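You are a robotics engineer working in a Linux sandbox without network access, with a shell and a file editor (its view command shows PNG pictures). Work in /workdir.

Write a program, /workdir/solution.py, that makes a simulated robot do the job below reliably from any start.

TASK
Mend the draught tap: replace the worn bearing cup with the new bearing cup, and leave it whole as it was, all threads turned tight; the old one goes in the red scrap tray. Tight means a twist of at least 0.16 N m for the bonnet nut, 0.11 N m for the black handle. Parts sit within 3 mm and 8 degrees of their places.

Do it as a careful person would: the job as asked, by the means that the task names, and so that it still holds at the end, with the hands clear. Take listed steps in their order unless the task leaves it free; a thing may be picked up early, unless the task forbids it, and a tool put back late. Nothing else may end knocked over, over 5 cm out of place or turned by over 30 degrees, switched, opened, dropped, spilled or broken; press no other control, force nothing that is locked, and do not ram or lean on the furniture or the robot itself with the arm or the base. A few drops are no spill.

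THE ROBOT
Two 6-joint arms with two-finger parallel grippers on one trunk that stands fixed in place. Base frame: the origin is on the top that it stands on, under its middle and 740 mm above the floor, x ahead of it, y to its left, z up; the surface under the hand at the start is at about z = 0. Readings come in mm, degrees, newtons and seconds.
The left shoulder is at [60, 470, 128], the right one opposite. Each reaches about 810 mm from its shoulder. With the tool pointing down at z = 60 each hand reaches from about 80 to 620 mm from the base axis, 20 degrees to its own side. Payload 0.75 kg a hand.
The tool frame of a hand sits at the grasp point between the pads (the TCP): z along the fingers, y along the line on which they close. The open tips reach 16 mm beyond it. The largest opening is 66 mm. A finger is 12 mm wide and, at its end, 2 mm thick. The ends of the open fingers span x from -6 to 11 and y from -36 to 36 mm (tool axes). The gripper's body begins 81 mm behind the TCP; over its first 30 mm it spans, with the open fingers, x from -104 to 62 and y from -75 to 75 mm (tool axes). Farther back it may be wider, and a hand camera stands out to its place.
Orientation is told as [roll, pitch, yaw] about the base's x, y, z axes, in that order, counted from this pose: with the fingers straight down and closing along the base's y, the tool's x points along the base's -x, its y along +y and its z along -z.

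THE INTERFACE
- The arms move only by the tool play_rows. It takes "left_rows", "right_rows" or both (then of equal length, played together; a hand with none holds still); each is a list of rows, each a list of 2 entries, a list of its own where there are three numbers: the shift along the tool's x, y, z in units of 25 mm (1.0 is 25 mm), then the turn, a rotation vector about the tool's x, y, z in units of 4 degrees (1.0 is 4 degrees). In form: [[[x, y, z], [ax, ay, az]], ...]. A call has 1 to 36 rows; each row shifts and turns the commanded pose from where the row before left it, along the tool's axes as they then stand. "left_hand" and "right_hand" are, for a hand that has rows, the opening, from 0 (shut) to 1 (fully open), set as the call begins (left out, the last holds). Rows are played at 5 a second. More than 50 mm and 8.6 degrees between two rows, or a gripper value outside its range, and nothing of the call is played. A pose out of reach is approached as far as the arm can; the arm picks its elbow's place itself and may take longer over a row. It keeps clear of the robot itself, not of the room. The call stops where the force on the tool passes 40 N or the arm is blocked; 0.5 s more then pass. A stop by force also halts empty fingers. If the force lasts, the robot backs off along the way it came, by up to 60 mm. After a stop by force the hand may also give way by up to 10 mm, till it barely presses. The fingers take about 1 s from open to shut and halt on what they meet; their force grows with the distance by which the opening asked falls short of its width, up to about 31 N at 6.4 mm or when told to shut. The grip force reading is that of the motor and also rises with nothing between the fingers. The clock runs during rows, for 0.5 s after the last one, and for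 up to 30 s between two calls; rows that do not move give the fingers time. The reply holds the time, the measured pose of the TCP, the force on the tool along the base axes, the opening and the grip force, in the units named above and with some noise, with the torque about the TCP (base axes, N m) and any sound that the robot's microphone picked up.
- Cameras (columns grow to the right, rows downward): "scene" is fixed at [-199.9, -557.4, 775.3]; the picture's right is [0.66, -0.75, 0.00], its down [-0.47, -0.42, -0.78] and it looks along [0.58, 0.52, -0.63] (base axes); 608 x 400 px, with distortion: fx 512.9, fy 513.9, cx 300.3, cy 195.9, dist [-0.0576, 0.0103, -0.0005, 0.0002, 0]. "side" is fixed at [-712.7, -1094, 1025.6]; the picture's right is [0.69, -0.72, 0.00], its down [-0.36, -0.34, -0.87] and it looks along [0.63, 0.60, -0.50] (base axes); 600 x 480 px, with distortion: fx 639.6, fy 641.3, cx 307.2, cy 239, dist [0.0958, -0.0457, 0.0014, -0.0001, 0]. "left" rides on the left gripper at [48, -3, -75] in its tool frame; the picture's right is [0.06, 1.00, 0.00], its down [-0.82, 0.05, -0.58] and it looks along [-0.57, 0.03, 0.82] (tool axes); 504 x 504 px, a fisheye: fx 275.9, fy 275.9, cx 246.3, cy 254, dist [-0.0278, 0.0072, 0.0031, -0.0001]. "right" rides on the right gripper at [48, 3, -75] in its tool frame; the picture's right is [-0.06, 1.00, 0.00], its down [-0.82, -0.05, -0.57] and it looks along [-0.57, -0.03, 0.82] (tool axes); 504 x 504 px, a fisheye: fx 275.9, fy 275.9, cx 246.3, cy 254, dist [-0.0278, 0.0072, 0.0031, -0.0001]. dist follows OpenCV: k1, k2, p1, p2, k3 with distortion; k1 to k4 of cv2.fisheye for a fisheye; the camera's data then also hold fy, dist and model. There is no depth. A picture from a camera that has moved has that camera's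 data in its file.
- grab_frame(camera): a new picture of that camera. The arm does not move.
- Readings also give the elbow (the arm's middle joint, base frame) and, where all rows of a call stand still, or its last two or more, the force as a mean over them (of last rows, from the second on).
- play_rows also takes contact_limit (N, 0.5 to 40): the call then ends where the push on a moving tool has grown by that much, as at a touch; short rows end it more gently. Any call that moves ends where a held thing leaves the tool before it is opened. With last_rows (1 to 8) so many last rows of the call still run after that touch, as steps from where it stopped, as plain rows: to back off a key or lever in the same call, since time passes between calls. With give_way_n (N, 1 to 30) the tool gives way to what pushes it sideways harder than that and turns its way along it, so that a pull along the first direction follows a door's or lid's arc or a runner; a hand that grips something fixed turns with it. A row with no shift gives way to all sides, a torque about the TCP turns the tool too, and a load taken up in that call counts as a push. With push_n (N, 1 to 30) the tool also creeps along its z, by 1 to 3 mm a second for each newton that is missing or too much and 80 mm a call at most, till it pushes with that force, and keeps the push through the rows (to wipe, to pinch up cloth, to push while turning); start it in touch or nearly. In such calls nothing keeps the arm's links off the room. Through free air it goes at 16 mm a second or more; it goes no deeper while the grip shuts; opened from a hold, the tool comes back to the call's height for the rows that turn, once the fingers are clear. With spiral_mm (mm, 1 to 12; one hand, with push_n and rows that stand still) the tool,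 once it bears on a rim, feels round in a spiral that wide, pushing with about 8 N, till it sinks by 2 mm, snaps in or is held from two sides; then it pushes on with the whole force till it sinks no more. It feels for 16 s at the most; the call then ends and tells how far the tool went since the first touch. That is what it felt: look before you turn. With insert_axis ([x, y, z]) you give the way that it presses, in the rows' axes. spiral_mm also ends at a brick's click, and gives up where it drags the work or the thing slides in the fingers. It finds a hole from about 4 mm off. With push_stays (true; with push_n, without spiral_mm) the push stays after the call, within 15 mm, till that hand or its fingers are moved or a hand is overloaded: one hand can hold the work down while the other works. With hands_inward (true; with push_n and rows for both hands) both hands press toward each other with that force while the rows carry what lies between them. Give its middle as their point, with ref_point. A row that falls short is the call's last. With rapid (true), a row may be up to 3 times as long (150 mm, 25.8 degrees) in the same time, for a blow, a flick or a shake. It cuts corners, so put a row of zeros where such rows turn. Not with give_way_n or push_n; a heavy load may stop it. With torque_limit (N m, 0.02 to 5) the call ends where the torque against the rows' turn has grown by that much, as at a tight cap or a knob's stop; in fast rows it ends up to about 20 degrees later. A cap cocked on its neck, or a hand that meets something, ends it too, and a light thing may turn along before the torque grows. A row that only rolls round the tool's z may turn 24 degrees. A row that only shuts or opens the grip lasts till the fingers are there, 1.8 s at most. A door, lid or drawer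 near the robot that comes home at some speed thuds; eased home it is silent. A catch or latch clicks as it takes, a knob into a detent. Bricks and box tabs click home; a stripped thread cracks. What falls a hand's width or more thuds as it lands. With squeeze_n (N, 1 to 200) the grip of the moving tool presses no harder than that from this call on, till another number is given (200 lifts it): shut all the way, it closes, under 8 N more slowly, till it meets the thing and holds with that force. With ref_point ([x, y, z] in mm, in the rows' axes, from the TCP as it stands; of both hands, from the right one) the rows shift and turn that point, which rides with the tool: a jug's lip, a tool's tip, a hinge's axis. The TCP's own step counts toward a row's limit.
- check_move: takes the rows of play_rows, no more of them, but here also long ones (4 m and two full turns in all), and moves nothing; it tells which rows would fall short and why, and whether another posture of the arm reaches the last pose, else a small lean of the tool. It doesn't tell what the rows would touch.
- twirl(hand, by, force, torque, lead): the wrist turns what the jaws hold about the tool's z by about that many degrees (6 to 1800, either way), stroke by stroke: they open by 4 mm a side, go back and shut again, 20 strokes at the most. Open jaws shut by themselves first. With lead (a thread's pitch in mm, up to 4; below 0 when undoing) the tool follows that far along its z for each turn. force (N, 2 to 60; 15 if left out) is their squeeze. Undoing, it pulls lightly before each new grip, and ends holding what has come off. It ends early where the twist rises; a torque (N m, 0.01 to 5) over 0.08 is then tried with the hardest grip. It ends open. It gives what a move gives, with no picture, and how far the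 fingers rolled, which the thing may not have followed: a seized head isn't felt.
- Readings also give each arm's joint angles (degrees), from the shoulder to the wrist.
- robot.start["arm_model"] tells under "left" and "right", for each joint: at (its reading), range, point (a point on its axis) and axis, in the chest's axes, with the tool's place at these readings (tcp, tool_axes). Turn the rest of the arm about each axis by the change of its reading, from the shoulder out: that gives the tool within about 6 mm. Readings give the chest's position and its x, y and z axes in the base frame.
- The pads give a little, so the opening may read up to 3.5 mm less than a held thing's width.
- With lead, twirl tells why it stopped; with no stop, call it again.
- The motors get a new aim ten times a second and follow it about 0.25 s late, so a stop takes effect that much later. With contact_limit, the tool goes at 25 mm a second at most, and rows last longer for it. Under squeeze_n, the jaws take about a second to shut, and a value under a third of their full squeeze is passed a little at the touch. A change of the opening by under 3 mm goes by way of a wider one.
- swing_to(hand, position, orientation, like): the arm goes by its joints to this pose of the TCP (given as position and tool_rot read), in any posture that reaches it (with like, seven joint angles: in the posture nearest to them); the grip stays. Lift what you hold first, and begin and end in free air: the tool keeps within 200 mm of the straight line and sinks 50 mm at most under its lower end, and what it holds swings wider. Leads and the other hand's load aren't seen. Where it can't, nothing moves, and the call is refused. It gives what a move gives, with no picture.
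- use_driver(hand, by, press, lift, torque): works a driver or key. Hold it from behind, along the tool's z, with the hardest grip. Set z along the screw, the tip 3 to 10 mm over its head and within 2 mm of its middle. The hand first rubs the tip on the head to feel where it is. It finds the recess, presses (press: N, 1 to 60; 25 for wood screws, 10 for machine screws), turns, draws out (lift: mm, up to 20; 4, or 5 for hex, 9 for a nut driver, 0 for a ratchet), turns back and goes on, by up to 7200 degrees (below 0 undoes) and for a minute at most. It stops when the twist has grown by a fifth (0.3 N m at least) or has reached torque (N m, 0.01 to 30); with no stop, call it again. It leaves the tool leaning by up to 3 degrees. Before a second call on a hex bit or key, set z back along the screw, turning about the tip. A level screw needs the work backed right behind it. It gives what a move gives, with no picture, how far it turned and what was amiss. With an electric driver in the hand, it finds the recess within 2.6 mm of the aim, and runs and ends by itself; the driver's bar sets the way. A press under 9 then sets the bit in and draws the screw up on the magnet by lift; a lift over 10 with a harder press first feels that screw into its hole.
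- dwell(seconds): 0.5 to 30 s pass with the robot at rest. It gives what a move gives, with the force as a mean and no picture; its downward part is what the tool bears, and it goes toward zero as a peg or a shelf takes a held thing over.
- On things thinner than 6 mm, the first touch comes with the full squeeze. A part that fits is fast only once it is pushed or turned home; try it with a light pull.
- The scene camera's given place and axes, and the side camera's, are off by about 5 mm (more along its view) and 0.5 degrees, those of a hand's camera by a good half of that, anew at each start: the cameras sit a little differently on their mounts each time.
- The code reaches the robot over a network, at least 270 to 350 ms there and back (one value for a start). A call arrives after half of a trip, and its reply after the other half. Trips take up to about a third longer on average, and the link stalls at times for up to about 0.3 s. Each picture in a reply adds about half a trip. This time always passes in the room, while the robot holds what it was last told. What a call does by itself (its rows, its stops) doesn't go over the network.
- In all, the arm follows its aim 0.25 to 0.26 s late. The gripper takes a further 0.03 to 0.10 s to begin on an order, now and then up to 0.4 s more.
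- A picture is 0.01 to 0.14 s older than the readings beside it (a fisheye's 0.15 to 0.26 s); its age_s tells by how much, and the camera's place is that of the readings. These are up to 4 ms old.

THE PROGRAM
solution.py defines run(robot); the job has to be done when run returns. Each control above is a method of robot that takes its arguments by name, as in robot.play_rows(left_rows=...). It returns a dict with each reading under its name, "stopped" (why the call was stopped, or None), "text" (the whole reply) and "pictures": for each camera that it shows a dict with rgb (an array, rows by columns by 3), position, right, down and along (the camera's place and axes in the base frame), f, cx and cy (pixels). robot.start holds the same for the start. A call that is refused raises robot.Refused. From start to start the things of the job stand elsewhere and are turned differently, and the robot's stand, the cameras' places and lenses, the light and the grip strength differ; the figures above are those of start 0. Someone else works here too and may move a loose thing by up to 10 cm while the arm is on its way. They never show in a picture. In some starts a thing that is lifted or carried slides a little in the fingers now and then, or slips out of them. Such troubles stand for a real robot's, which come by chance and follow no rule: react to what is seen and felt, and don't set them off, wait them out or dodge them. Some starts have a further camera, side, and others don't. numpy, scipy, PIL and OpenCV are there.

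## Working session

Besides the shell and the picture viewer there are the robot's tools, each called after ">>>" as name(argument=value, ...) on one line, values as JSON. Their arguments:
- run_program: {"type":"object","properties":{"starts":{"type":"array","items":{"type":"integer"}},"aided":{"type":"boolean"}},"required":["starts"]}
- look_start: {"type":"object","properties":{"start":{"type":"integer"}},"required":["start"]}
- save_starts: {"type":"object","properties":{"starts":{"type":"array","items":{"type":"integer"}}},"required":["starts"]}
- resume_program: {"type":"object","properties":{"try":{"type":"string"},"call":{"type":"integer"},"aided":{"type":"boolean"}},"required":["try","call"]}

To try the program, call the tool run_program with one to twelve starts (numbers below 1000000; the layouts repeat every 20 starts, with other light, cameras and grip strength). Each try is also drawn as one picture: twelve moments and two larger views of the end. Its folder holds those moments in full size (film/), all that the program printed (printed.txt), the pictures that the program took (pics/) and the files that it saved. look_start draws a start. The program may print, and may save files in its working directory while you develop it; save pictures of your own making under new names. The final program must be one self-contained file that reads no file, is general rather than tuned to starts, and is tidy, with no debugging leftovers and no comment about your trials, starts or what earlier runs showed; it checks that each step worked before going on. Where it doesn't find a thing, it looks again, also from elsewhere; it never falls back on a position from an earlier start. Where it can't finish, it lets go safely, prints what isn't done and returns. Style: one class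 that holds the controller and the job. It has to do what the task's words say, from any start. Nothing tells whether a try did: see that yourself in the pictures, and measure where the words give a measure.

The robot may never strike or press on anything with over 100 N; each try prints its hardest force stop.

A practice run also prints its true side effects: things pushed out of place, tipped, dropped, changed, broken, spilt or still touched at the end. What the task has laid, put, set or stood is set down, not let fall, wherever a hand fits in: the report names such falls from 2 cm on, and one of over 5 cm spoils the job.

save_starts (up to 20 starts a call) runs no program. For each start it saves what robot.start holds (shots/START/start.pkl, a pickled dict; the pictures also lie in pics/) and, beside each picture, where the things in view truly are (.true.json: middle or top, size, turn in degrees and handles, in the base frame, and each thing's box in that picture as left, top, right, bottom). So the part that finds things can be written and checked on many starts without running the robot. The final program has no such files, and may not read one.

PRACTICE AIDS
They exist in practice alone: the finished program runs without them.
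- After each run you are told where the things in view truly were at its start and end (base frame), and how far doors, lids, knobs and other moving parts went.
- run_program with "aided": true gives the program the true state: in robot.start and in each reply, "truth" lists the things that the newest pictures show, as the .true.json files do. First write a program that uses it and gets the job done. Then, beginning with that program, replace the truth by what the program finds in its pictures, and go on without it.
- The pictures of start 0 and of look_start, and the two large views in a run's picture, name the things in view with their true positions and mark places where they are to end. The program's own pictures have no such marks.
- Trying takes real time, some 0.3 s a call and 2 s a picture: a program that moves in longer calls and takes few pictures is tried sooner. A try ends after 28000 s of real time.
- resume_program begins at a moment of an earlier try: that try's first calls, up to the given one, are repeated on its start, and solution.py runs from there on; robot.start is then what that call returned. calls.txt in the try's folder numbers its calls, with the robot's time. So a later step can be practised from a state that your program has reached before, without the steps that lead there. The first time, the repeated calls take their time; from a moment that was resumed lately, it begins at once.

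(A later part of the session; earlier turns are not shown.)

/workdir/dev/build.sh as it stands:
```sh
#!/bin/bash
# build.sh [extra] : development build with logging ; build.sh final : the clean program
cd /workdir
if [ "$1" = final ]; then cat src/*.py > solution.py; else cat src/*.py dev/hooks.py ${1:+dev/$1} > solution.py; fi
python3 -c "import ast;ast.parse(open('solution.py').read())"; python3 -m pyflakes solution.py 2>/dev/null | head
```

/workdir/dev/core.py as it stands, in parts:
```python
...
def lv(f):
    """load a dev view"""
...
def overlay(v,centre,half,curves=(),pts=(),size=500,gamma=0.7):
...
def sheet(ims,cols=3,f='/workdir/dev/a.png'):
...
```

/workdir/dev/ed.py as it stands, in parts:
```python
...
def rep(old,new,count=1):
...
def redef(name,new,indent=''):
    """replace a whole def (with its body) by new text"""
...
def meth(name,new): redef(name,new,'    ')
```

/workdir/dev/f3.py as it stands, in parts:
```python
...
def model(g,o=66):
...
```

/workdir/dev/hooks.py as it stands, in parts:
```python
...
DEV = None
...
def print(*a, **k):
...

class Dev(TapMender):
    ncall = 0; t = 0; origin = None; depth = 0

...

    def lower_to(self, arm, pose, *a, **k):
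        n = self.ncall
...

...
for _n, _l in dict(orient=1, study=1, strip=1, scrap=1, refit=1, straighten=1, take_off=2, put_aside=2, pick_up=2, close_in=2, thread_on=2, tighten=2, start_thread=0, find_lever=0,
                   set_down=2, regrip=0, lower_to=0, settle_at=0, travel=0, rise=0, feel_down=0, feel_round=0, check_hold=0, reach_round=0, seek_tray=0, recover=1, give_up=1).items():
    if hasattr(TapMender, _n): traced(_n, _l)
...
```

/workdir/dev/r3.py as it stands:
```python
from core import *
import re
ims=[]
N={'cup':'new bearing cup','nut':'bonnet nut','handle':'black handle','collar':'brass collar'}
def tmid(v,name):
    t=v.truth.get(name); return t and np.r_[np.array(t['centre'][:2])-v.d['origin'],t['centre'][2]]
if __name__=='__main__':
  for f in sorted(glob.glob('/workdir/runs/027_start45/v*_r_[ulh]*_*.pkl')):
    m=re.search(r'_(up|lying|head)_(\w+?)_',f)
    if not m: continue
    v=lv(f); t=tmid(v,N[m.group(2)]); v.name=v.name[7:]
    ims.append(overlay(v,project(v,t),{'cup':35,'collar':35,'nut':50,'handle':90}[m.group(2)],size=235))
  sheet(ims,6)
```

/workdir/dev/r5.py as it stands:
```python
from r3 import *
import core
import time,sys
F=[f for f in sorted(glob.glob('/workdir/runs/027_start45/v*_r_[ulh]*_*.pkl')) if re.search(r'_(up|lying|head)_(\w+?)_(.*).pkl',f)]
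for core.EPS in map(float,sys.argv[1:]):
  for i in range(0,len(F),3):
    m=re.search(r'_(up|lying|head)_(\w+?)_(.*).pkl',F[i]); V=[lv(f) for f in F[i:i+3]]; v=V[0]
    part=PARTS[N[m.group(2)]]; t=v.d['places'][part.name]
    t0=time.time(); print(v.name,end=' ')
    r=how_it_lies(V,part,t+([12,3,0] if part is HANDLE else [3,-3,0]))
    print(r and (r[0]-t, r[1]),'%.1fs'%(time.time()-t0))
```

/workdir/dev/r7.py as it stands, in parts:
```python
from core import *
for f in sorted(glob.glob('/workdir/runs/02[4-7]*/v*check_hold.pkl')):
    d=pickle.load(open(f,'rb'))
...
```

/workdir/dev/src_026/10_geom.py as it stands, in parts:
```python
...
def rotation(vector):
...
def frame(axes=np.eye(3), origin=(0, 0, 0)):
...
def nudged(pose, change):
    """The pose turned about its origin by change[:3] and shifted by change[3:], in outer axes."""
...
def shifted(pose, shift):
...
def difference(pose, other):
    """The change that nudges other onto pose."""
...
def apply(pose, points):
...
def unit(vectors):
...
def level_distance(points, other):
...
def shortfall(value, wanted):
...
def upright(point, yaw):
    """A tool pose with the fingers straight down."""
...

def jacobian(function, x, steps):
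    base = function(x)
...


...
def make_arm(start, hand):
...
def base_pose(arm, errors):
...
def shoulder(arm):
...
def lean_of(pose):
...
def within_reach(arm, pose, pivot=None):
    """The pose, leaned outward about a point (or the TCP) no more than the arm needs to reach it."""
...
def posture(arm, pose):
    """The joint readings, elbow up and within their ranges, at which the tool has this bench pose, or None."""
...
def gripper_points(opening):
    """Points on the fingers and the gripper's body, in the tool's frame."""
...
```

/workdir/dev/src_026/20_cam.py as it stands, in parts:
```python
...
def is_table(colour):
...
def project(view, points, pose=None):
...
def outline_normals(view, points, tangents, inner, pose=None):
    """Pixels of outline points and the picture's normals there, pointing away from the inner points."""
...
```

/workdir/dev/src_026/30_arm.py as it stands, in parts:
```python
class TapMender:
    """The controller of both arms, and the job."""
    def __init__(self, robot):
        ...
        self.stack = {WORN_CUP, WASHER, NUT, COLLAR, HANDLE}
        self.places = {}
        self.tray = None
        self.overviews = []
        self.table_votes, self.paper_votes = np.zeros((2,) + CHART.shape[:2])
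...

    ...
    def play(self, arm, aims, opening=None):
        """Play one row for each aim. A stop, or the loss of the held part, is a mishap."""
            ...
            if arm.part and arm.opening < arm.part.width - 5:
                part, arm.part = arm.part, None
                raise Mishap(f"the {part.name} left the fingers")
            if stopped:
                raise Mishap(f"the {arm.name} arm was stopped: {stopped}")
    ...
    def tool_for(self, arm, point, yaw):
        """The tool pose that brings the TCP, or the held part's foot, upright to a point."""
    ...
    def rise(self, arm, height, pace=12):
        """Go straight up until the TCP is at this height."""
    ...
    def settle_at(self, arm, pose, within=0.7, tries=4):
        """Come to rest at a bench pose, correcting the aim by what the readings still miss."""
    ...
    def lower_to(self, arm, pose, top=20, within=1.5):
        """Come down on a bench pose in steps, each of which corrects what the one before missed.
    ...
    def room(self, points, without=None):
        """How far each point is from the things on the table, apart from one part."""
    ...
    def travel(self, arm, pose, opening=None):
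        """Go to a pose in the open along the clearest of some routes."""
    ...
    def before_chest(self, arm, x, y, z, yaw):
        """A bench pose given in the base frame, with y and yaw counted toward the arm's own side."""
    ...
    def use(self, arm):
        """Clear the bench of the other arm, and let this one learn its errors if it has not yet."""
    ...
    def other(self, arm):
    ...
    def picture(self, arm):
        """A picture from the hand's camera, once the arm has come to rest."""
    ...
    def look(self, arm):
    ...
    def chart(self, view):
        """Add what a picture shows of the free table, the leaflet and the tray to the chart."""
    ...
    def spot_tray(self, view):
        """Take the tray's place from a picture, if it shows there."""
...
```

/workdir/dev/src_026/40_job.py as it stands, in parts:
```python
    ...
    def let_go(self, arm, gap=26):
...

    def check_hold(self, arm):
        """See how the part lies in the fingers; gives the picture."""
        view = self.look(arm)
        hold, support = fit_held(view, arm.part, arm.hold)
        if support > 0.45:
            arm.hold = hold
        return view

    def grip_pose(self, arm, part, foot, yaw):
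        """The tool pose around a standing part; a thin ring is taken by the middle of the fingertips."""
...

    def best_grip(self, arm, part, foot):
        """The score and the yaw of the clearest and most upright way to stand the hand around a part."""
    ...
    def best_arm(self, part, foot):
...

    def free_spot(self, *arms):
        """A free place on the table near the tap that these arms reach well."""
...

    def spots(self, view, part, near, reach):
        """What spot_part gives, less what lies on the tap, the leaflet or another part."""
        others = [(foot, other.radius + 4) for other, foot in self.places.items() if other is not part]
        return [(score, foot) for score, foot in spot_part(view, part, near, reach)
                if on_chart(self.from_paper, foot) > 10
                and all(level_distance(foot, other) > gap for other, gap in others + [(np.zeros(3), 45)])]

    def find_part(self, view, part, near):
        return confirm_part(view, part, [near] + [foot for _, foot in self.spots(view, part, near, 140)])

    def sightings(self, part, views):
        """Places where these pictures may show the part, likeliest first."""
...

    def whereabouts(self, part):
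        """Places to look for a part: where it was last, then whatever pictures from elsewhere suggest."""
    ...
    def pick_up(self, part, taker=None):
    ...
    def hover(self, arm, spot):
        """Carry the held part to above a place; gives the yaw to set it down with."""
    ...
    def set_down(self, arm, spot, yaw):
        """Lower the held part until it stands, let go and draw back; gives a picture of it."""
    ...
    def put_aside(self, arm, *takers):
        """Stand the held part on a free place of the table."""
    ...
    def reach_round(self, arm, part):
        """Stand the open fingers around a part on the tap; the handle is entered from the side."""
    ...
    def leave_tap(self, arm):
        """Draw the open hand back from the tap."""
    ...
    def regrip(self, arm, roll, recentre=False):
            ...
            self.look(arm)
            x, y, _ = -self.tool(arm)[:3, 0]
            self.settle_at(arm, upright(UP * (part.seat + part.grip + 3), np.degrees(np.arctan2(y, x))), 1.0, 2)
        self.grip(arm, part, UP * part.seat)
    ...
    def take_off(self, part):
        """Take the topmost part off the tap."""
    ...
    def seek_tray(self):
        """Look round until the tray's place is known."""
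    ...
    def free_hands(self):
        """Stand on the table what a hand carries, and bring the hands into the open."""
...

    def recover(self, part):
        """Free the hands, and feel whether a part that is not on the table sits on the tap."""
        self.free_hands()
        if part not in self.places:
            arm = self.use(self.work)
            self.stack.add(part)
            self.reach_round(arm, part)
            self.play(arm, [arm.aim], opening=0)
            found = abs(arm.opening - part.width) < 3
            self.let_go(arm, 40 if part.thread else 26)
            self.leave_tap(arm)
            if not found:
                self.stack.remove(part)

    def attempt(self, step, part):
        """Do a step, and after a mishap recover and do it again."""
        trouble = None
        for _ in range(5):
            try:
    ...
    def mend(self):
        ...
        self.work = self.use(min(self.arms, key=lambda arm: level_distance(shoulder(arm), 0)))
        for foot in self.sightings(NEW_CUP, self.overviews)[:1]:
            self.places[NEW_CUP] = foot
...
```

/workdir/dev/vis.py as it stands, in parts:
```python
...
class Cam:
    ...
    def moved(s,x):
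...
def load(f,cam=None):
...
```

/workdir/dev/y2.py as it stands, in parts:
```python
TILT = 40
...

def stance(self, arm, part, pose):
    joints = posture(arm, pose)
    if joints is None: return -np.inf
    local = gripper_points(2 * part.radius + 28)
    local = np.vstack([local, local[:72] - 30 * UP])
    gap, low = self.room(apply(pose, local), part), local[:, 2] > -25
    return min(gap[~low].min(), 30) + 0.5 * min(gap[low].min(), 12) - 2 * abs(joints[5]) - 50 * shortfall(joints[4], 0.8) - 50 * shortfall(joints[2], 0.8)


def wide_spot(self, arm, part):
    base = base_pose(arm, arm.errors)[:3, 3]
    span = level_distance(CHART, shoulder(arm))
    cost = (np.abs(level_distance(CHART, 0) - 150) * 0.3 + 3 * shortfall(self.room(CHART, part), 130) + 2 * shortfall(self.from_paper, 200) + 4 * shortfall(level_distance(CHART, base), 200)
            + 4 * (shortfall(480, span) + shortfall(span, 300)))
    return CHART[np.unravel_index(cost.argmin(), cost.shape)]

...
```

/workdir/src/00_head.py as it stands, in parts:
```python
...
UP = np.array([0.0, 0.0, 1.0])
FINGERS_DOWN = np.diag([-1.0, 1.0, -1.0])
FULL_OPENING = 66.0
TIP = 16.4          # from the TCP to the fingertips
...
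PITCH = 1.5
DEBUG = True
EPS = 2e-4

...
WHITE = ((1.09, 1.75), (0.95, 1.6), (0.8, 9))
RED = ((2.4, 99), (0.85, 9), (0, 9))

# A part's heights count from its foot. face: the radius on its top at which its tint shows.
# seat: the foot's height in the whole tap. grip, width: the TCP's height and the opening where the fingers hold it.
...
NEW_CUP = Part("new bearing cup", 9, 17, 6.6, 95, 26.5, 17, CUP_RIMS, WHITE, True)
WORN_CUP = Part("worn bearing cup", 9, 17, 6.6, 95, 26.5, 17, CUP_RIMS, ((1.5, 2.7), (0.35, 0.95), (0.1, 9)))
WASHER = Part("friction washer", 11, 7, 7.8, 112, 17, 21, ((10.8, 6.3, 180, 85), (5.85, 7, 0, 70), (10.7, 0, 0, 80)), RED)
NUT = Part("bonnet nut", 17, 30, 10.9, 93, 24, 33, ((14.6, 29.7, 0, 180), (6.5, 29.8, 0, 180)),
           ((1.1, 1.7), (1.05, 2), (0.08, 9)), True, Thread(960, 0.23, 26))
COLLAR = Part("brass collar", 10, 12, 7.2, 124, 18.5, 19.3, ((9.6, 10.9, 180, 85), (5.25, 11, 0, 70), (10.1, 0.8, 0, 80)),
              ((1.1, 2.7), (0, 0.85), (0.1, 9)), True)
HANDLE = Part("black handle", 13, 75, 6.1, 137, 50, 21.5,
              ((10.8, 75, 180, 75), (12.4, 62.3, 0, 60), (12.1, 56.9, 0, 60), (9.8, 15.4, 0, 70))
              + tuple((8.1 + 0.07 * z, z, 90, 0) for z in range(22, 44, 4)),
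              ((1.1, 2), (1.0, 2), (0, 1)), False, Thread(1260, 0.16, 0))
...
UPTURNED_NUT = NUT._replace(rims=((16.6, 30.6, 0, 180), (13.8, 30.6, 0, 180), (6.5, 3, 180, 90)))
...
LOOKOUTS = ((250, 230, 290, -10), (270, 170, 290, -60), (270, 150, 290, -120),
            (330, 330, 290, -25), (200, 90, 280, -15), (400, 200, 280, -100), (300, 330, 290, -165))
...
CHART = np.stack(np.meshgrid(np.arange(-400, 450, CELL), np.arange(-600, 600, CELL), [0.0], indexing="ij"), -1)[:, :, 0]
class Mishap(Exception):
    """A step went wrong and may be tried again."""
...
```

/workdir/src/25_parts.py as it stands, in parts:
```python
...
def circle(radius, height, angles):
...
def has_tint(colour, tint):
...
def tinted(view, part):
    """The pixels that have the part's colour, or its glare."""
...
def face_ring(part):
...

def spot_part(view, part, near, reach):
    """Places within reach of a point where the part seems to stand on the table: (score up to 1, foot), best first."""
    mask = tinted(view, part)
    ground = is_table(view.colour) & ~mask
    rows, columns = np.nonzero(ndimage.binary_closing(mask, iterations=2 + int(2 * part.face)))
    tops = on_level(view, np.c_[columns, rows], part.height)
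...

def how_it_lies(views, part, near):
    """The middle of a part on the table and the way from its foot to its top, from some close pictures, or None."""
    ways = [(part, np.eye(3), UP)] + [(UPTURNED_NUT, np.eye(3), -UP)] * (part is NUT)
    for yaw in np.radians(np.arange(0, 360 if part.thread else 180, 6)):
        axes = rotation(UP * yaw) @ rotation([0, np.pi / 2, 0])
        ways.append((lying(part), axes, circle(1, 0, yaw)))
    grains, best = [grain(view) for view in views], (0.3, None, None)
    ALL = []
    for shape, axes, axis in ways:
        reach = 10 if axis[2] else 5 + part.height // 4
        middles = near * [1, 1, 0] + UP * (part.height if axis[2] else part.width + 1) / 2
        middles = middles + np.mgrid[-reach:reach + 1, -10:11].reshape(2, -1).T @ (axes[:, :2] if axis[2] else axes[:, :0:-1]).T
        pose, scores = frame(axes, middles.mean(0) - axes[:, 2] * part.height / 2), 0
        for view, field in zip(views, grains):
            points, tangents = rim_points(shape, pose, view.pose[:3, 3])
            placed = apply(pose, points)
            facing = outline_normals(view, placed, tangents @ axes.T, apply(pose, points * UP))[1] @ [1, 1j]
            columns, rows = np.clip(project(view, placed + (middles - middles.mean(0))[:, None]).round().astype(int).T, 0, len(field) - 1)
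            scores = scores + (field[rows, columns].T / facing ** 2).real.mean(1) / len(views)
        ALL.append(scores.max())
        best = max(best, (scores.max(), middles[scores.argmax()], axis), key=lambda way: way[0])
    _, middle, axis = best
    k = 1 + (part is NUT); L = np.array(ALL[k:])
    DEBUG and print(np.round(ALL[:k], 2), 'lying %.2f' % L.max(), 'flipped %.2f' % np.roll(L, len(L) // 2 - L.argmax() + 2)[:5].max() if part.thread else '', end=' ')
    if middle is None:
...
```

```bash
cd /workdir/dev; cat > e4.py <<'E'
from ed import *
rep('DEBUG = True\nEPS = 2e-4','TILT = 40.0         # degrees that the hand leans to one side, then the other, to turn a part over')
rep(' + EPS)',' + 0.001)')
redef('how_it_lies','''
def how_it_lies(views, part, near):
    """The middle of a part on the table and the way from its foot to its top, from some close pictures, or None."""
    ways = [(part, np.eye(3))] + [(UPTURNED_NUT, np.eye(3))] * (part is NUT)
    ways += [(lying(part), rotation(UP * yaw) @ rotation([0, np.pi / 2, 0]))
             for yaw in np.radians(np.arange(0, 360 if part.thread else 180, 6))]
    grains, fits = [grain(view) for view in views], []
    for shape, axes in ways:
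        stands = axes[2, 2] > 0.5
        reach = 10 if stands else 7 + part.height // 4
        shifts = np.mgrid[-reach:reach + 1, -10:11].reshape(2, -1).T @ [np.cross(axes[:, 1], UP), axes[:, 1]]
        middle = near * [1, 1, 0] + UP * (part.height if stands else part.width + 1) / 2
        pose, scores = frame(axes, middle - axes[:, 2] * part.height / 2), 0
        for view, field in zip(views, grains):
            points, tangents = rim_points(shape, pose, view.pose[:3, 3])
            facing = outline_normals(view, apply(pose, points), tangents @ axes.T, apply(pose, points * UP))[1] @ [1, 1j]
            pixels = np.clip(project(view, apply(pose, points) + shifts[:, None]).round().astype(int), 0, len(field) - 1)
            scores = scores + (field[pixels[..., 1], pixels[..., 0]] / facing ** 2).real.mean(1) / len(views)
        fits.append((scores.max(), middle + shifts[scores.argmax()], -UP if shape is UPTURNED_NUT else axes[:, 2]))
    score, middle, axis = max(fits, key=lambda fit: fit[0])
    ring = middle * [1, 1, 0] + face_ring(part if abs(axis[2]) > 0.5 else lump(part))
    shown = np.mean([share(view, tinted(view, part), ring) for view in views])
    return (middle, axis) if score > 0.3 and shown > 0.4 else None
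''')
rep('''    ground = is_table(view.colour) & ~mask
''','''    ground = (is_table(view.colour) | has_tint(view.colour, RED)) & ~mask
''')
rep('''def jacobian(''','''def tilted(part, middle, yaw, tilt):
    """A tool pose that holds a part's middle between the fingertips, tilted about the line on which they close."""
    axes = rotation(UP * np.radians(yaw)) @ rotation([0, np.radians(tilt), 0]) @ FINGERS_DOWN
    return frame(axes, middle) @ frame(origin=[-3, 0, min(part.radius - 3.5, part.height / 2 + 1, 10) - TIP])


def held_pose(middle, up, height):
    """A part's pose in the tool's frame, from a point at some height over its foot and the way that is up for it."""
    up = unit(up * [1, 0, 1])
    return frame(np.transpose([np.cross([0, 1, 0], up), [0, 1, 0], up]), middle * [1, 0, 1] - up * height)


def bearing_of(vector):
    return np.degrees(np.arctan2(vector[1], vector[0]))


def jacobian(''')
rep('''        self.places = {}
''','''        self.places = {}
        self.last_seen = np.zeros(3)
''')
rep('''                part, arm.part = arm.part, None
                raise Mishap(f"the {part.name} left the fingers")''','''                part, arm.part = arm.part, None
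                self.last_seen = self.foot(arm)
                raise Mishap(f"the {part.name} left the fingers")''')
meth('grip','''
    def shut_on(self, arm, part):
        self.play(arm, [arm.aim], opening=0)
        if abs(arm.opening - part.width) > 3:
            raise Mishap(f"the fingers did not close on the {part.name}")
        arm.part = part

    def grip(self, arm, part, foot, view=None):
        """Take hold of a part whose foot stands here, as a picture just taken shows it or else by the arm's model."""
        error = np.zeros(6) if view is None else difference(view.tool, self.tool(arm))
        self.shut_on(arm, part)
        tool, height = nudged(self.tool(arm), error), min(part.grip, 0.6 * part.height)
        arm.hold = held_pose(apply(np.linalg.inv(tool), foot + UP * height), UP @ tool[:3, :3], height)
''')
meth('check_hold','''
    def check_hold(self, arm):
        """See how the part lies in the fingers, even if it has slid; gives the picture."""
        view, slides = self.look(arm), np.arange(0, max(1, arm.part.height + TIP - 5 - arm.hold[2, 3]), 12)
        hold, support = max((fit_held(view, arm.part, shifted(arm.hold, UP * slide)) for slide in slides), key=lambda fit: fit[1])
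        if support > 0.45:
            arm.hold = hold
        return view
''')
meth('best_grip','''
    def stance(self, arm, part, pose):
        """A score for a pose of the open hand round a part: high where the hand has room and the joints are at ease."""
        joints, points = posture(arm, pose), gripper_points(2 * part.radius + 28)
        if joints is None:
            return -np.inf
        gap, tips = self.room(apply(pose, points), part), points[:, 2] > -25
        return (min(gap[~tips].min(), 30) + 0.5 * min(gap[tips].min(), 12) - 2 * abs(joints[5])
                - 50 * shortfall(joints[[2, 4]], [0.35, 0.8]).sum())

    def best_grip(self, arm, part, foot):
        """The score and the yaw of the clearest and most upright way to stand the hand round a part."""
        poses = {yaw: self.grip_pose(arm, part, foot, yaw) for yaw in range(-180, 180, 15)}
        return max((self.stance(arm, part, pose) - 0.6 * lean_of(pose) - 150 * abs(pose[2, 1]), yaw) for yaw, pose in poses.items())
''')
meth('free_spot','''
    def free_spot(self, *arms, clearance=60, reach=545):
        """A free place on the table near the tap that these arms reach well."""
        base = base_pose(arms[0], arms[0].errors)[:3, 3]
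        cost = (np.abs(level_distance(CHART, 0) - 150) + 6 * shortfall(self.room(CHART), clearance)
                + 2 * shortfall(self.from_paper, 160) + 4 * shortfall(level_distance(CHART, base), 200))
        for arm in arms:
            span = level_distance(CHART, shoulder(arm))
            cost += 0.3 * span + 4 * (shortfall(reach, span) + shortfall(span, 270))
        return CHART[np.unravel_index(cost.argmin(), cost.shape)]
''')
meth('spots','''
    def spots(self, view, part, near, reach):
        """What spot_part gives, less what lies on the tap, the leaflet or another part."""
        others = [(foot, other.radius + 4) for other, foot in self.places.items() if other.name != part.name]
        return [(score, foot) for score, foot in spot_part(view, part, near, reach)
                if on_chart(self.from_paper, foot) > 10
                and all(level_distance(foot, other) > gap for other, gap in others + [(np.zeros(3), 45)])]
''')
meth('sightings','''
    def sightings(self, shapes, views):
        """Places where these pictures may show one of these shapes, likeliest first."""
        spots, places = [spot for view in views for shape in shapes for spot in self.spots(view, shape, np.zeros(3), 600)], []
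        while len(places) < 3:
            weights = [sum(score ** 3 for score, other in spots if level_distance(foot, other) < 20) + own ** 3
                       for own, foot in spots]
            if max(weights, default=0) < 0.2:
                break
            places.append(spots[int(np.argmax(weights))][1])
            spots = [spot for spot in spots if level_distance(spot[1], places[-1]) >= 25]
        return places
''')
meth('whereabouts','''
    def search(self, part):
        """Places where a part may stand or lie: seen from over where it was last, then from all round."""
        shapes, arm = (part, lump(part)), self.use(self.best_arm(part, self.last_seen))
        over = self.last_seen * [1, 1, 0] + UP * 210
        self.travel(arm, self.grip_pose(arm, part, over, self.best_grip(arm, part, over)[1]), opening=FULL_OPENING)
        yield from self.sightings(shapes, [self.look(arm)])[:1]
        for arm in (self.work, self.other(self.work)):
            self.use(arm)
            views = []
            for place in LOOKOUTS:
                self.travel(arm, self.before_chest(arm, *place), opening=FULL_OPENING)
                views.append(self.look(arm))
                self.chart(views[-1])
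            yield from self.sightings(shapes, views)

    def examine(self, arm, part, near):
        """What how_it_lies makes of a place, seen from three sides."""
        yaw, views = self.best_grip(arm, part, near + UP * 80)[1], []
        for turn in (0, 60, -60, 120, -120):
            pose = self.grip_pose(arm, part, near + UP * 80, yaw + turn)
            if len(views) < 3 and (turn == 0 or self.stance(arm, part, pose) > 5):
                self.travel(arm, pose, opening=FULL_OPENING)
                views.append(self.look(arm))
        spots = self.sightings((part, lump(part)), views)
        for spot in [spot for spot in spots if level_distance(spot, near) < 50] + [near]:
            found = how_it_lies(views, part, spot)
            if found:
                return found
        return None

    def turn_over(self, arm, part, middle, axis):
        """Turn a part that lies or stands on its head by a quarter, with the hand tilted to one side and then to
        the other, and put it down in the open. Where the hand has no room to tilt, the part is only moved.
        Gives the part's new axis."""
        def best(ways, middle):
            return max((self.stance(arm, part, tilted(part, middle, *way)), *way) for way in ways)
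        yaw, lies = bearing_of(axis), abs(axis[2]) < 0.5
        ways = [(yaw, TILT), (yaw + 180, -TILT)] + [(yaw, -TILT), (yaw + 180, TILT)] * (not part.thread)
        ways = ways if lies else list(itertools.product(range(0, 360, 30), (TILT, -TILT)))
        score, yaw, tilt = best(ways, middle)
        if score < 10:
            _, yaw, tilt = best([(yaw, 0) for yaw, _ in ways], middle)
        pose = within_reach(arm, tilted(part, middle, yaw, tilt), middle)
        self.travel(arm, within_reach(arm, shifted(pose, 60 * UP), middle + 60 * UP), opening=2 * part.radius + 28)
        self.lower_to(arm, pose)
        self.shut_on(arm, part)
        del self.places[part]
        tool, height = self.tool(arm), (part.height if lies == bool(tilt) else part.width + 1) / 2
        arm.hold = held_pose(apply(np.linalg.inv(tool), middle), UP @ tool[:3, :3] * [-1 if tilt else 1, 0, 1], height)
        self.rise(arm, 75)
        spot = self.free_spot(arm, clearance=130, reach=480)
        yaw = max(range(-180, 180, 15), key=lambda yaw: sum(best([(yaw, tilt)], spot + UP * height)[0] for tilt in (TILT, -TILT)))
        self.travel(arm, self.tool_for(arm, spot + UP * 40, yaw))
        self.set_down(arm, spot, yaw)
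        return self.tool(arm)[:3, :3] @ (axis @ tool[:3, :3])

    def stand_up(self, part, near):
        """Look closely at a place and turn the part there onto its foot. Tells whether the part is there."""
        expected = np.zeros(3)
        for _ in range(7):
            arm = self.use(self.best_arm(part, near))
            found = self.examine(arm, part, near)
            if not found and not expected.any():
                return False
            if not found:
                break
            middle, axis = found
            self.places[part] = self.last_seen = middle * [1, 1, 0]
            if axis[2] > 0.5:
                return True
            expected = self.turn_over(arm, part, middle, -axis if axis[:2] @ expected[:2] < -0.5 else axis)
            near = self.places[part]
        raise Mishap(f"the {part.name} does not stay standing")

    def whereabouts(self, part):
        """Places where a part stands: where it was left, else where a search finds it and stands it up."""
        if part in self.places:
            yield self.places[part]
            self.last_seen = self.places.pop(part)
        for near in self.search(part):
            if self.stand_up(part, near):
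                yield self.places[part]
                del self.places[part]
''')
rep('self.sightings(NEW_CUP, self.overviews)','self.sightings([NEW_CUP], self.overviews)')
meth('recover','''
    def recover(self, part):
        """Free the hands, and feel whether a part that was last at the tap sits on it."""
        self.free_hands()
        self.last_seen = self.places.pop(part, self.last_seen)
        if part in self.stack or level_distance(self.last_seen, 0) < 40:
            arm = self.use(self.work)
            self.stack.add(part)
            self.reach_round(arm, part)
            self.play(arm, [arm.aim], opening=0)
            found = abs(arm.opening - part.width) < 3
            self.let_go(arm, 40 if part.thread else 26)
            self.leave_tap(arm)
            if not found:
                self.stack.remove(part)
''')
rep('''        trouble = None
        for _ in range(5):''','''        trouble, self.last_seen = None, np.zeros(3)
        for _ in range(5):''')
rep('''            x, y, _ = -self.tool(arm)[:3, 0]
            self.settle_at(arm, upright(UP * (part.seat + part.grip + 3), np.degrees(np.arctan2(y, x))), 1.0, 2)''',
'''            self.settle_at(arm, upright(UP * (part.seat + part.grip + 3), bearing_of(-self.tool(arm)[:3, 0])), 1.0, 2)''')
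E
python3 e4.py; python3 r5.py 1 ; python3 - <<'E'
import os; os.chdir('/workdir/dev')
from core import *
st=pickle.load(open('/workdir/shots/0/start.pkl','rb'))
a=make_arm(st,'left'); print(np.degrees(a.limits))
for x in (400,500,560,600,640,700):
    p=within_reach(a,upright(np.array([60+x,470,20.]),0)); print(x,lean_of(p),posture(a,p))
for x in (200,300,400,500):
    for t in (40,-40):
        p=tilted(NEW_CUP,np.array([60+x,470,9.]),0,t); print(x,t,posture(a,p))
E
```

```text
027s45/v192_r_up_cup_0 (array([-1. ,  1. ,  8.5]), array([0., 0., 1.])) 1.7s
027s45/v227_r_lying_cup_0 (array([0., 0., 9.]), array([1., 0., 0.])) 1.8s
027s45/v262_r_head_cup_-180 (array([ 1. , -1. ,  8.5]), array([0., 0., 1.])) 1.5s
027s45/v297_r_lying_cup_179 (array([-1., -1.,  9.]), array([1., 0., 0.])) 1.5s
027s45/v383_r_up_nut_0 (array([-1.,  1., 15.]), array([0., 0., 1.])) 6.7s
027s45/v419_r_lying_nut_0 (array([ 0.,  0., 17.]), array([1., 0., 0.])) 5.5s
027s45/v457_r_head_nut_180 (array([-1.,  0., 15.]), array([-0., -0., -1.])) 6.9s
027s45/v491_r_lying_nut_179 (array([-1., -1., 17.]), array([-1.,  0.,  0.])) 5.8s
027s45/v603_r_lying_handle_-1 (array([ 0.  ,  0.  , 11.25]), array([1., 0., 0.])) 14.1s
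027s45/v688_r_up_collar_0 (array([-1.,  1.,  6.]), array([0., 0., 1.])) 2.5s
[[-175.  175.]
 [-104.   70.]
 [   2.  178.]
 [-175.  175.]
 [-105.  126.]
 [-175.  175.]]
400 0.0 [-0.    0.33  1.85 -0.    0.96 -0.  ]
500 0.0 [-0.    0.62  1.35 -0.    1.17 -0.  ]
560 0.0 [-0.    0.86  0.91 -0.    1.37 -0.  ]
600 3.4999999999999467 [-0.    1.03  0.58 -0.    1.47 -0.  ]
640 14.99999999999997 [-0.    1.04  0.59 -0.    1.26 -0.  ]
700 32.49999999999995 [-0.    1.09  0.56 -0.    0.92 -0.  ]
200 40 [-0.    0.3   2.15 -0.    1.4  -0.  ]
200 -40 None
300 40 [-0.    0.53  1.71 -0.    1.59 -0.  ]
300 -40 [-0.   -0.13  2.76 -0.   -0.18  0.  ]
400 40 [-0.    0.83  1.14 -0.    1.87 -0.  ]
400 -40 [-0.    0.12  2.41 -0.   -0.09  0.  ]
500 40 None
500 -40 [-0.    0.35  2.03  0.    0.07 -0.  ]
```

```bash
cd /workdir/dev; cat > e5.py <<'E'
from ed import *
s=open('/workdir/src/25_parts.py').read()
s=s.rstrip('\n')+'''


def shows_in_tray(view, part, tray):
    """Whether a picture shows the part, standing or lying, with the tray's red all round it."""
    red, ring = has_tint(view.colour, RED), circle(2 * part.radius, part.height, np.linspace(0, 2 * np.pi, 16, False))
    return any(share(view, red, foot + ring) > 0.65 * share(view, np.ones_like(red), foot + ring)
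               for shape in (part, lump(part)) for _, foot in spot_part(view, shape, tray, 75))
'''
open('/workdir/src/25_parts.py','w').write(s)
E
python3 e5.py; cat > r8.py <<'E'
from core import *
ims=[]
for f in sorted(glob.glob('/workdir/runs/02[2-7]*/v*.pkl')):
    if not any(k in f for k in ('set_down','check_hold','study')): continue
    d=pickle.load(open(f,'rb'))
    T={t['name']:t for t in d['truth'] or []}
    tr=[k for k in T if 'tray' in k]
    if not tr or d['origin'] is None or d['tool'] is None: continue
    tray=np.r_[np.array(T[tr[0]]['centre'][:2])-d['origin'],0]
    p=d['places'].get('worn bearing cup')
    inside=p is not None and level_distance(p,tray)<40
    if level_distance(d['tool'][:3,3],tray)>(60 if inside else 120): continue
    v=lv(f)
    print(v.name,inside,d['part'],shows_in_tray(v,WORN_CUP,tray),[[round(float(s),2) for s,_ in spot_part(v,sh,tray,75)] for sh in (WORN_CUP,lump(WORN_CUP))])
    if inside: ims.append(overlay(v,project(v,p+[0,0,10]),70,size=250))
sheet(ims,5)
E
python3 r8.py
```

```text
022s1/v211_r_check_hold False worn bearing cup False [[0.39], [0.37]]
022s1/v223_r_set_down True None True [[1.0], [0.62]]
022s11/v021_l_study False None False [[], []]
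022s11/v175_l_check_hold False worn bearing cup False [[], []]
022s11/v188_l_set_down True None False [[0.25], [0.17]]
022s11/v203_r_study True None True [[0.91], [0.63]]
022s11/v205_r_study True None True [[0.73], [0.77]]
023s12/v018_r_study False None False [[], []]
023s12/v058_r_check_hold False black handle False [[], []]
023s12/v124_r_check_hold False bonnet nut False [[], []]
023s12/v137_r_set_down False None False [[], []]
023s12/v171_r_check_hold False worn bearing cup True [[0.45, 0.2], [0.72, 0.23]]
023s12/v184_r_set_down True None True [[1.0], [0.62]]
023s13/v025_l_study False None False [[], [0.15]]
023s13/v027_l_study False None False [[], []]
023s15/v016_r_study False None False [[], []]
023s15/v018_r_study False None False [[], []]
023s15/v020_r_study False None False [[], []]
023s15/v022_r_study False None False [[], []]
023s15/v057_r_check_hold False black handle False [[], []]
023s15/v081_r_check_hold False brass collar False [[], []]
023s15/v143_r_check_hold False friction washer False [[], []]
023s15/v155_r_set_down False None False [[], []]
023s15/v166_r_check_hold False worn bearing cup True [[0.43], [0.53]]
023s15/v179_r_set_down True None True [[1.0], [0.81]]
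023s6/v195_r_study False None False [[], []]
023s6/v197_r_study False None False [[], []]
023s6/v209_r_check_hold False worn bearing cup False [[0.27], [0.42]]
023s6/v222_r_set_down True None True [[1.0], [0.8]]
024s13/v202_r_study False None False [[], []]
024s13/v204_r_study False None False [[], []]
024s13/v216_r_check_hold False worn bearing cup True [[0.52], [0.51]]
024s13/v229_r_set_down True None True [[1.0], [0.63]]
024s2/v170_l_check_hold False worn bearing cup False [[0.38], [0.43, 0.16]]
024s2/v185_l_set_down True None True [[0.55], [0.3]]
024s2/v196_r_study True None True [[0.64], [0.41]]
024s2/v198_r_study True None True [[1.0], [0.58]]
024s3/v173_r_check_hold False worn bearing cup True [[0.35], [0.46]]
024s3/v186_r_set_down True None True [[1.0], [0.62]]
024s4/v172_l_check_hold False worn bearing cup False [[0.32], [0.3]]
024s4/v184_l_set_down True None True [[0.71], [0.62]]
025s11/v021_l_study False None False [[], []]
026s20/v219_l_check_hold False worn bearing cup False [[0.37], [0.51]]
026s20/v232_l_set_down True None True [[0.91], [0.65]]
026s20/v243_r_study True None True [[0.59], [0.61]]
026s20/v245_r_study True None True [[0.41], [0.42]]
026s20/v249_r_study True None True [[1.0], [0.64]]
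026s29/v081_r_check_hold False brass collar False [[], []]
026s29/v171_r_check_hold False worn bearing cup False [[0.21], [0.31]]
026s29/v185_r_set_down True None True [[1.0], [0.75]]
026s30/v244_r_study False None False [[], []]
026s30/v246_r_study False None False [[], []]
026s30/v258_r_check_hold False worn bearing cup False [[0.19], [0.26]]
026s30/v272_r_set_down True None True [[0.82], [0.73]]
026s34/v198_l_check_hold False worn bearing cup False [[0.3], [0.34]]
026s34/v212_l_set_down True None True [[0.95], [0.83]]
026s36/v180_l_check_hold False worn bearing cup False [[0.34], [0.34, 0.18]]
026s36/v194_l_set_down True None True [[0.62], [0.6]]
026s37/v183_l_check_hold False worn bearing cup True [[0.35], [0.43, 0.16]]
026s37/v193_l_set_down True None True [[0.92], [0.62]]
026s38/v225_l_check_hold False worn bearing cup False [[], []]
026s38/v237_l_set_down True None False [[0.16], [0.17]]
026s39/v172_l_check_hold False worn bearing cup False [[0.28], [0.43]]
026s39/v186_l_set_down True None True [[0.72], [0.41]]
026s39/v197_r_study True None True [[1.0], [0.69]]
026s39/v199_r_study True None True [[1.0], [0.89]]
027s27/v151_l_check_hold False new bearing cup False [[], []]
027s45/v016_r_study False None False [[], []]
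027s45/v018_r_study False None False [[], []]
027s45/v024_r_study False None False [[], []]
027s45/v026_r_study False None False [[], []]
027s45/v057_r_check_hold False black handle False [[], []]
027s45/v070_r_set_down False None False [[], []]
027s45/v153_r_check_hold False new bearing cup False [[], []]
027s45/v165_r_set_down False None False [[], []]
027s45/v563_r_check_hold False black handle False [[], []]
027s45/v662_r_set_down False None False [[], []]
```

View /workdir/dev/a.png

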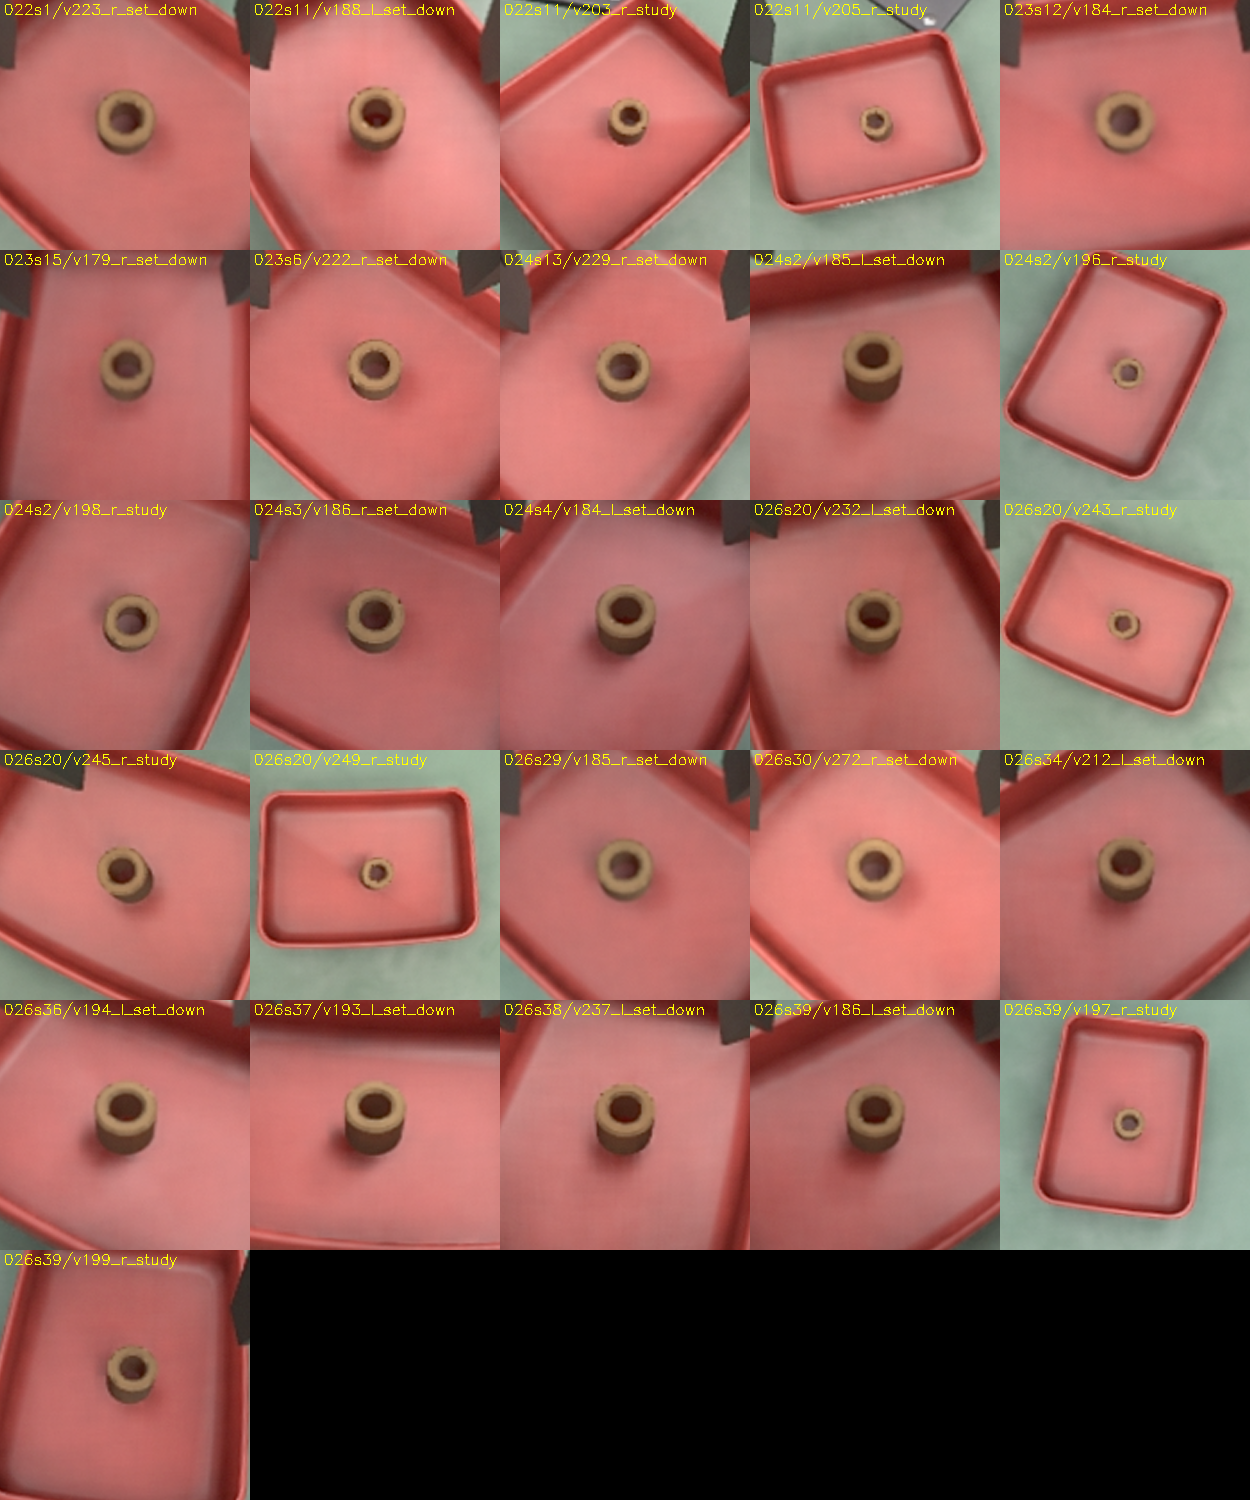

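```bash
cd /workdir/dev; cat > e6.py <<'E'
from ed import *
rep('''    ground = (is_table(view.colour) | has_tint(view.colour, RED)) & ~mask
''','''    ground = (is_table(view.colour) if ground is None else ground) & ~mask
''')
rep('def spot_part(view, part, near, reach):','def spot_part(view, part, near, reach, ground=None):')
rep('''RED = ((2.4, 99), (0.85, 9), (0, 9))
''','''RED = ((2.4, 99), (0.85, 9), (0, 9))
PINK = ((1.7, 99), (0.98, 9), (0, 9))
''')
redef('shows_in_tray','''
def shows_in_tray(view, part, tray):
    """Whether a picture shows the part standing or lying on the tray's floor."""
    floor = has_tint(view.colour, PINK)
    return any(score > 0.35 for shape in (part, lump(part)) for score, _ in spot_part(view, shape, tray, 70, floor))
''')
meth('search','''
    def look_over(self, arm, part, place):
        over = place * [1, 1, 0] + UP * (130 + 80 * (level_distance(place, 0) < 120))
        self.travel(self.use(arm), self.grip_pose(arm, part, over, self.best_grip(arm, part, over)[1]), opening=FULL_OPENING)
        return self.look(arm)

    def search(self, part):
        """Places where a part may stand or lie: seen from over where it was last, then from all round."""
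        shapes = (part, lump(part))
        yield from self.sightings(shapes, [self.look_over(self.best_arm(part, self.last_seen), part, self.last_seen)])[:1]
        for arm in (self.work, self.other(self.work)):
            self.use(arm)
            views = []
            for place in LOOKOUTS:
                self.travel(arm, self.before_chest(arm, *place), opening=FULL_OPENING)
                views.append(self.look(arm))
                self.chart(views[-1])
            yield from self.sightings(shapes, views)
''')
meth('scrap','''
    def in_tray(self, part, view):
        """Whether the part is in the tray, as a picture from over the tray shows it."""
        self.spot_tray(view)
        self.seek_tray()
        return shows_in_tray(view, part, self.tray)

    def scrap(self, part):
        """Put the worn part into the tray, by way of the table where only the other arm reaches the tray."""
        self.seek_tray()
        if part not in self.stack and self.in_tray(part, self.look_over(self.best_arm(part, self.tray), part, self.tray)):
            return
        arm = self.take_off(part) if part in self.stack else self.pick_up(part)
        for _ in range(5):
            self.seek_tray()
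            taker = self.best_arm(part, self.tray)
            if taker is not arm and level_distance(self.tray, shoulder(arm)) > 655:
                self.put_aside(self.use(arm), taker)
                arm = self.pick_up(part, taker)
            expected, yaw = self.tray, self.hover(self.use(arm), self.tray + UP * 4)
            self.spot_tray(self.check_hold(arm))
            if self.tray is not None and level_distance(expected, self.tray) < 20:
                if not self.in_tray(part, self.set_down(arm, self.tray + UP * 4, yaw)):
                    raise Mishap(f"the {part.name} does not show in the tray")
                return
        raise Mishap("the tray did not stay put")
''')
E
python3 e6.py; sed -i 's/spot_part(v,sh,tray,75)/spot_part(v,sh,tray,70,has_tint(v.colour,PINK))/' r8.py; python3 r8.py | grep -v 'False \[\[\], \[\]\]'
```

```text
022s1/v211_r_check_hold False worn bearing cup True [[0.52], [0.5]]
022s1/v223_r_set_down True None True [[1.0], [0.62]]
022s11/v175_l_check_hold False worn bearing cup True [[0.43], [0.53, 0.18]]
022s11/v188_l_set_down True None True [[1.0], [0.63]]
022s11/v203_r_study True None True [[1.0], [0.68]]
022s11/v205_r_study True None True [[1.0], [0.98]]
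023s12/v171_r_check_hold False worn bearing cup True [[0.46], [0.72]]
023s12/v184_r_set_down True None True [[1.0], [0.62]]
023s15/v166_r_check_hold False worn bearing cup True [[0.46], [0.53]]
023s15/v179_r_set_down True None True [[1.0], [0.81]]
023s6/v209_r_check_hold False worn bearing cup True [[0.43], [0.52]]
023s6/v222_r_set_down True None True [[1.0], [0.81]]
024s13/v216_r_check_hold False worn bearing cup True [[0.49], [0.52]]
024s13/v229_r_set_down True None True [[1.0], [0.65]]
024s2/v170_l_check_hold False worn bearing cup False [[0.32], [0.34]]
024s2/v185_l_set_down True None True [[1.0], [0.72]]
024s2/v196_r_study True None True [[1.0], [0.49]]
024s2/v198_r_study True None True [[1.0], [0.61]]
024s3/v173_r_check_hold False worn bearing cup True [[0.35], [0.47]]
024s3/v186_r_set_down True None True [[1.0], [0.62]]
024s4/v172_l_check_hold False worn bearing cup True [[0.49], [0.54, 0.17]]
024s4/v184_l_set_down True None True [[1.0], [0.72]]
026s20/v219_l_check_hold False worn bearing cup True [[0.45], [0.53]]
026s20/v232_l_set_down True None True [[1.0], [0.72]]
026s20/v243_r_study True None True [[1.0], [0.72]]
026s20/v245_r_study True None True [[1.0], [0.88]]
026s20/v249_r_study True None True [[1.0], [0.64]]
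026s29/v171_r_check_hold False worn bearing cup True [[0.43], [0.49, 0.16]]
026s29/v185_r_set_down True None True [[1.0], [0.75]]
026s30/v258_r_check_hold False worn bearing cup True [[0.47], [0.53]]
026s30/v272_r_set_down True None True [[1.0], [0.73]]
026s34/v198_l_check_hold False worn bearing cup True [[0.39], [0.43]]
026s34/v212_l_set_down True None True [[1.0], [0.83]]
026s36/v180_l_check_hold False worn bearing cup False [[0.29], [0.33]]
026s36/v194_l_set_down True None True [[1.0], [0.81]]
026s37/v183_l_check_hold False worn bearing cup True [[0.34], [0.43]]
026s37/v193_l_set_down True None True [[1.0], [0.69]]
026s38/v225_l_check_hold False worn bearing cup True [[0.48], [0.53]]
026s38/v237_l_set_down True None True [[1.0], [0.68]]
026s39/v172_l_check_hold False worn bearing cup True [[0.36], [0.53]]
026s39/v186_l_set_down True None True [[1.0], [0.58]]
026s39/v197_r_study True None True [[1.0], [0.69]]
026s39/v199_r_study True None True [[1.0], [0.89]]
```

```bash
cd /workdir/dev; cat > z1.py <<'E'


_Dev_play = Dev.play
def _play(self, arm, aims, opening=None):
    key = (arm.part and arm.part.name, self.steps[0][0].__name__ if self.steps else '')
    if not hasattr(self, 'drops'):
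        self.rng = np.random.default_rng(int(abs(self.robot.start['left_position'][0]) * 10))
        choices = [(p.name, 'strip') for p in (HANDLE, COLLAR, NUT, WASHER)] + [(WORN_CUP.name, 'scrap')] + [(p.name, 'refit') for p in (NEW_CUP, WASHER, NUT, COLLAR, HANDLE)]
        self.drops = [choices[k] for k in self.rng.choice(10, 3, replace=False)]
        print('DROPS', self.drops)
    if key in self.drops and self.stackname[-1] == 'travel' and 'turn_over' not in self.stackname and len(aims) > 4:
        self.drops.remove(key)
        k = int(self.rng.integers(len(aims) // 3, len(aims) - 1))
        _Dev_play(self, arm, aims[:k], opening)
        part, arm.part = arm.part, None
        print('DROPPING', key, 'at', self.foot(arm))
        _Dev_play(self, arm, aims[k:k + 2], part.width + 10)
        arm.part = part
        return _Dev_play(self, arm, [arm.aim], 0)
    return _Dev_play(self, arm, aims, opening)
Dev.play = _play
E
python3 - <<'E'
s=open('/workdir/dev/hooks.py').read()
s=s.replace("recover=1, give_up=1)","recover=1, give_up=1, look_over=2, examine=2, turn_over=2, stand_up=2)")
s=s.replace('''class Dev(TapMender):''','''_how_it_lies = how_it_lies
def how_it_lies(views, part, near):
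    r = _how_it_lies(views, part, near)
    t = DEV.T.get(part.name)
    print('    lies', part.name, 'near', near, '->', r, 'true', t and DEV.origin is not None and (np.r_[np.array(t['centre'][:2]) - DEV.origin, t['centre'][2]], t['tilt'], t['yaw']))
    return r


class Dev(TapMender):''')
s=s.replace('''    def lower_to(self, arm, pose, *a, **k):''','''    def sightings(self, shapes, views):
        r = TapMender.sightings(self, shapes, views)
        t = self.T.get(shapes[0].name)
        print('    sightings', shapes[0].name, len(views), *r, 'true', t and self.origin is not None and (np.r_[np.array(t['centre'][:2]) - self.origin, t['centre'][2]], t['tilt']))
        return r

    def lower_to(self, arm, pose, *a, **k):''')
open('/workdir/dev/hooks.py','w').write(s)
E
./build.sh z1.py
```

```text
(no output)
```

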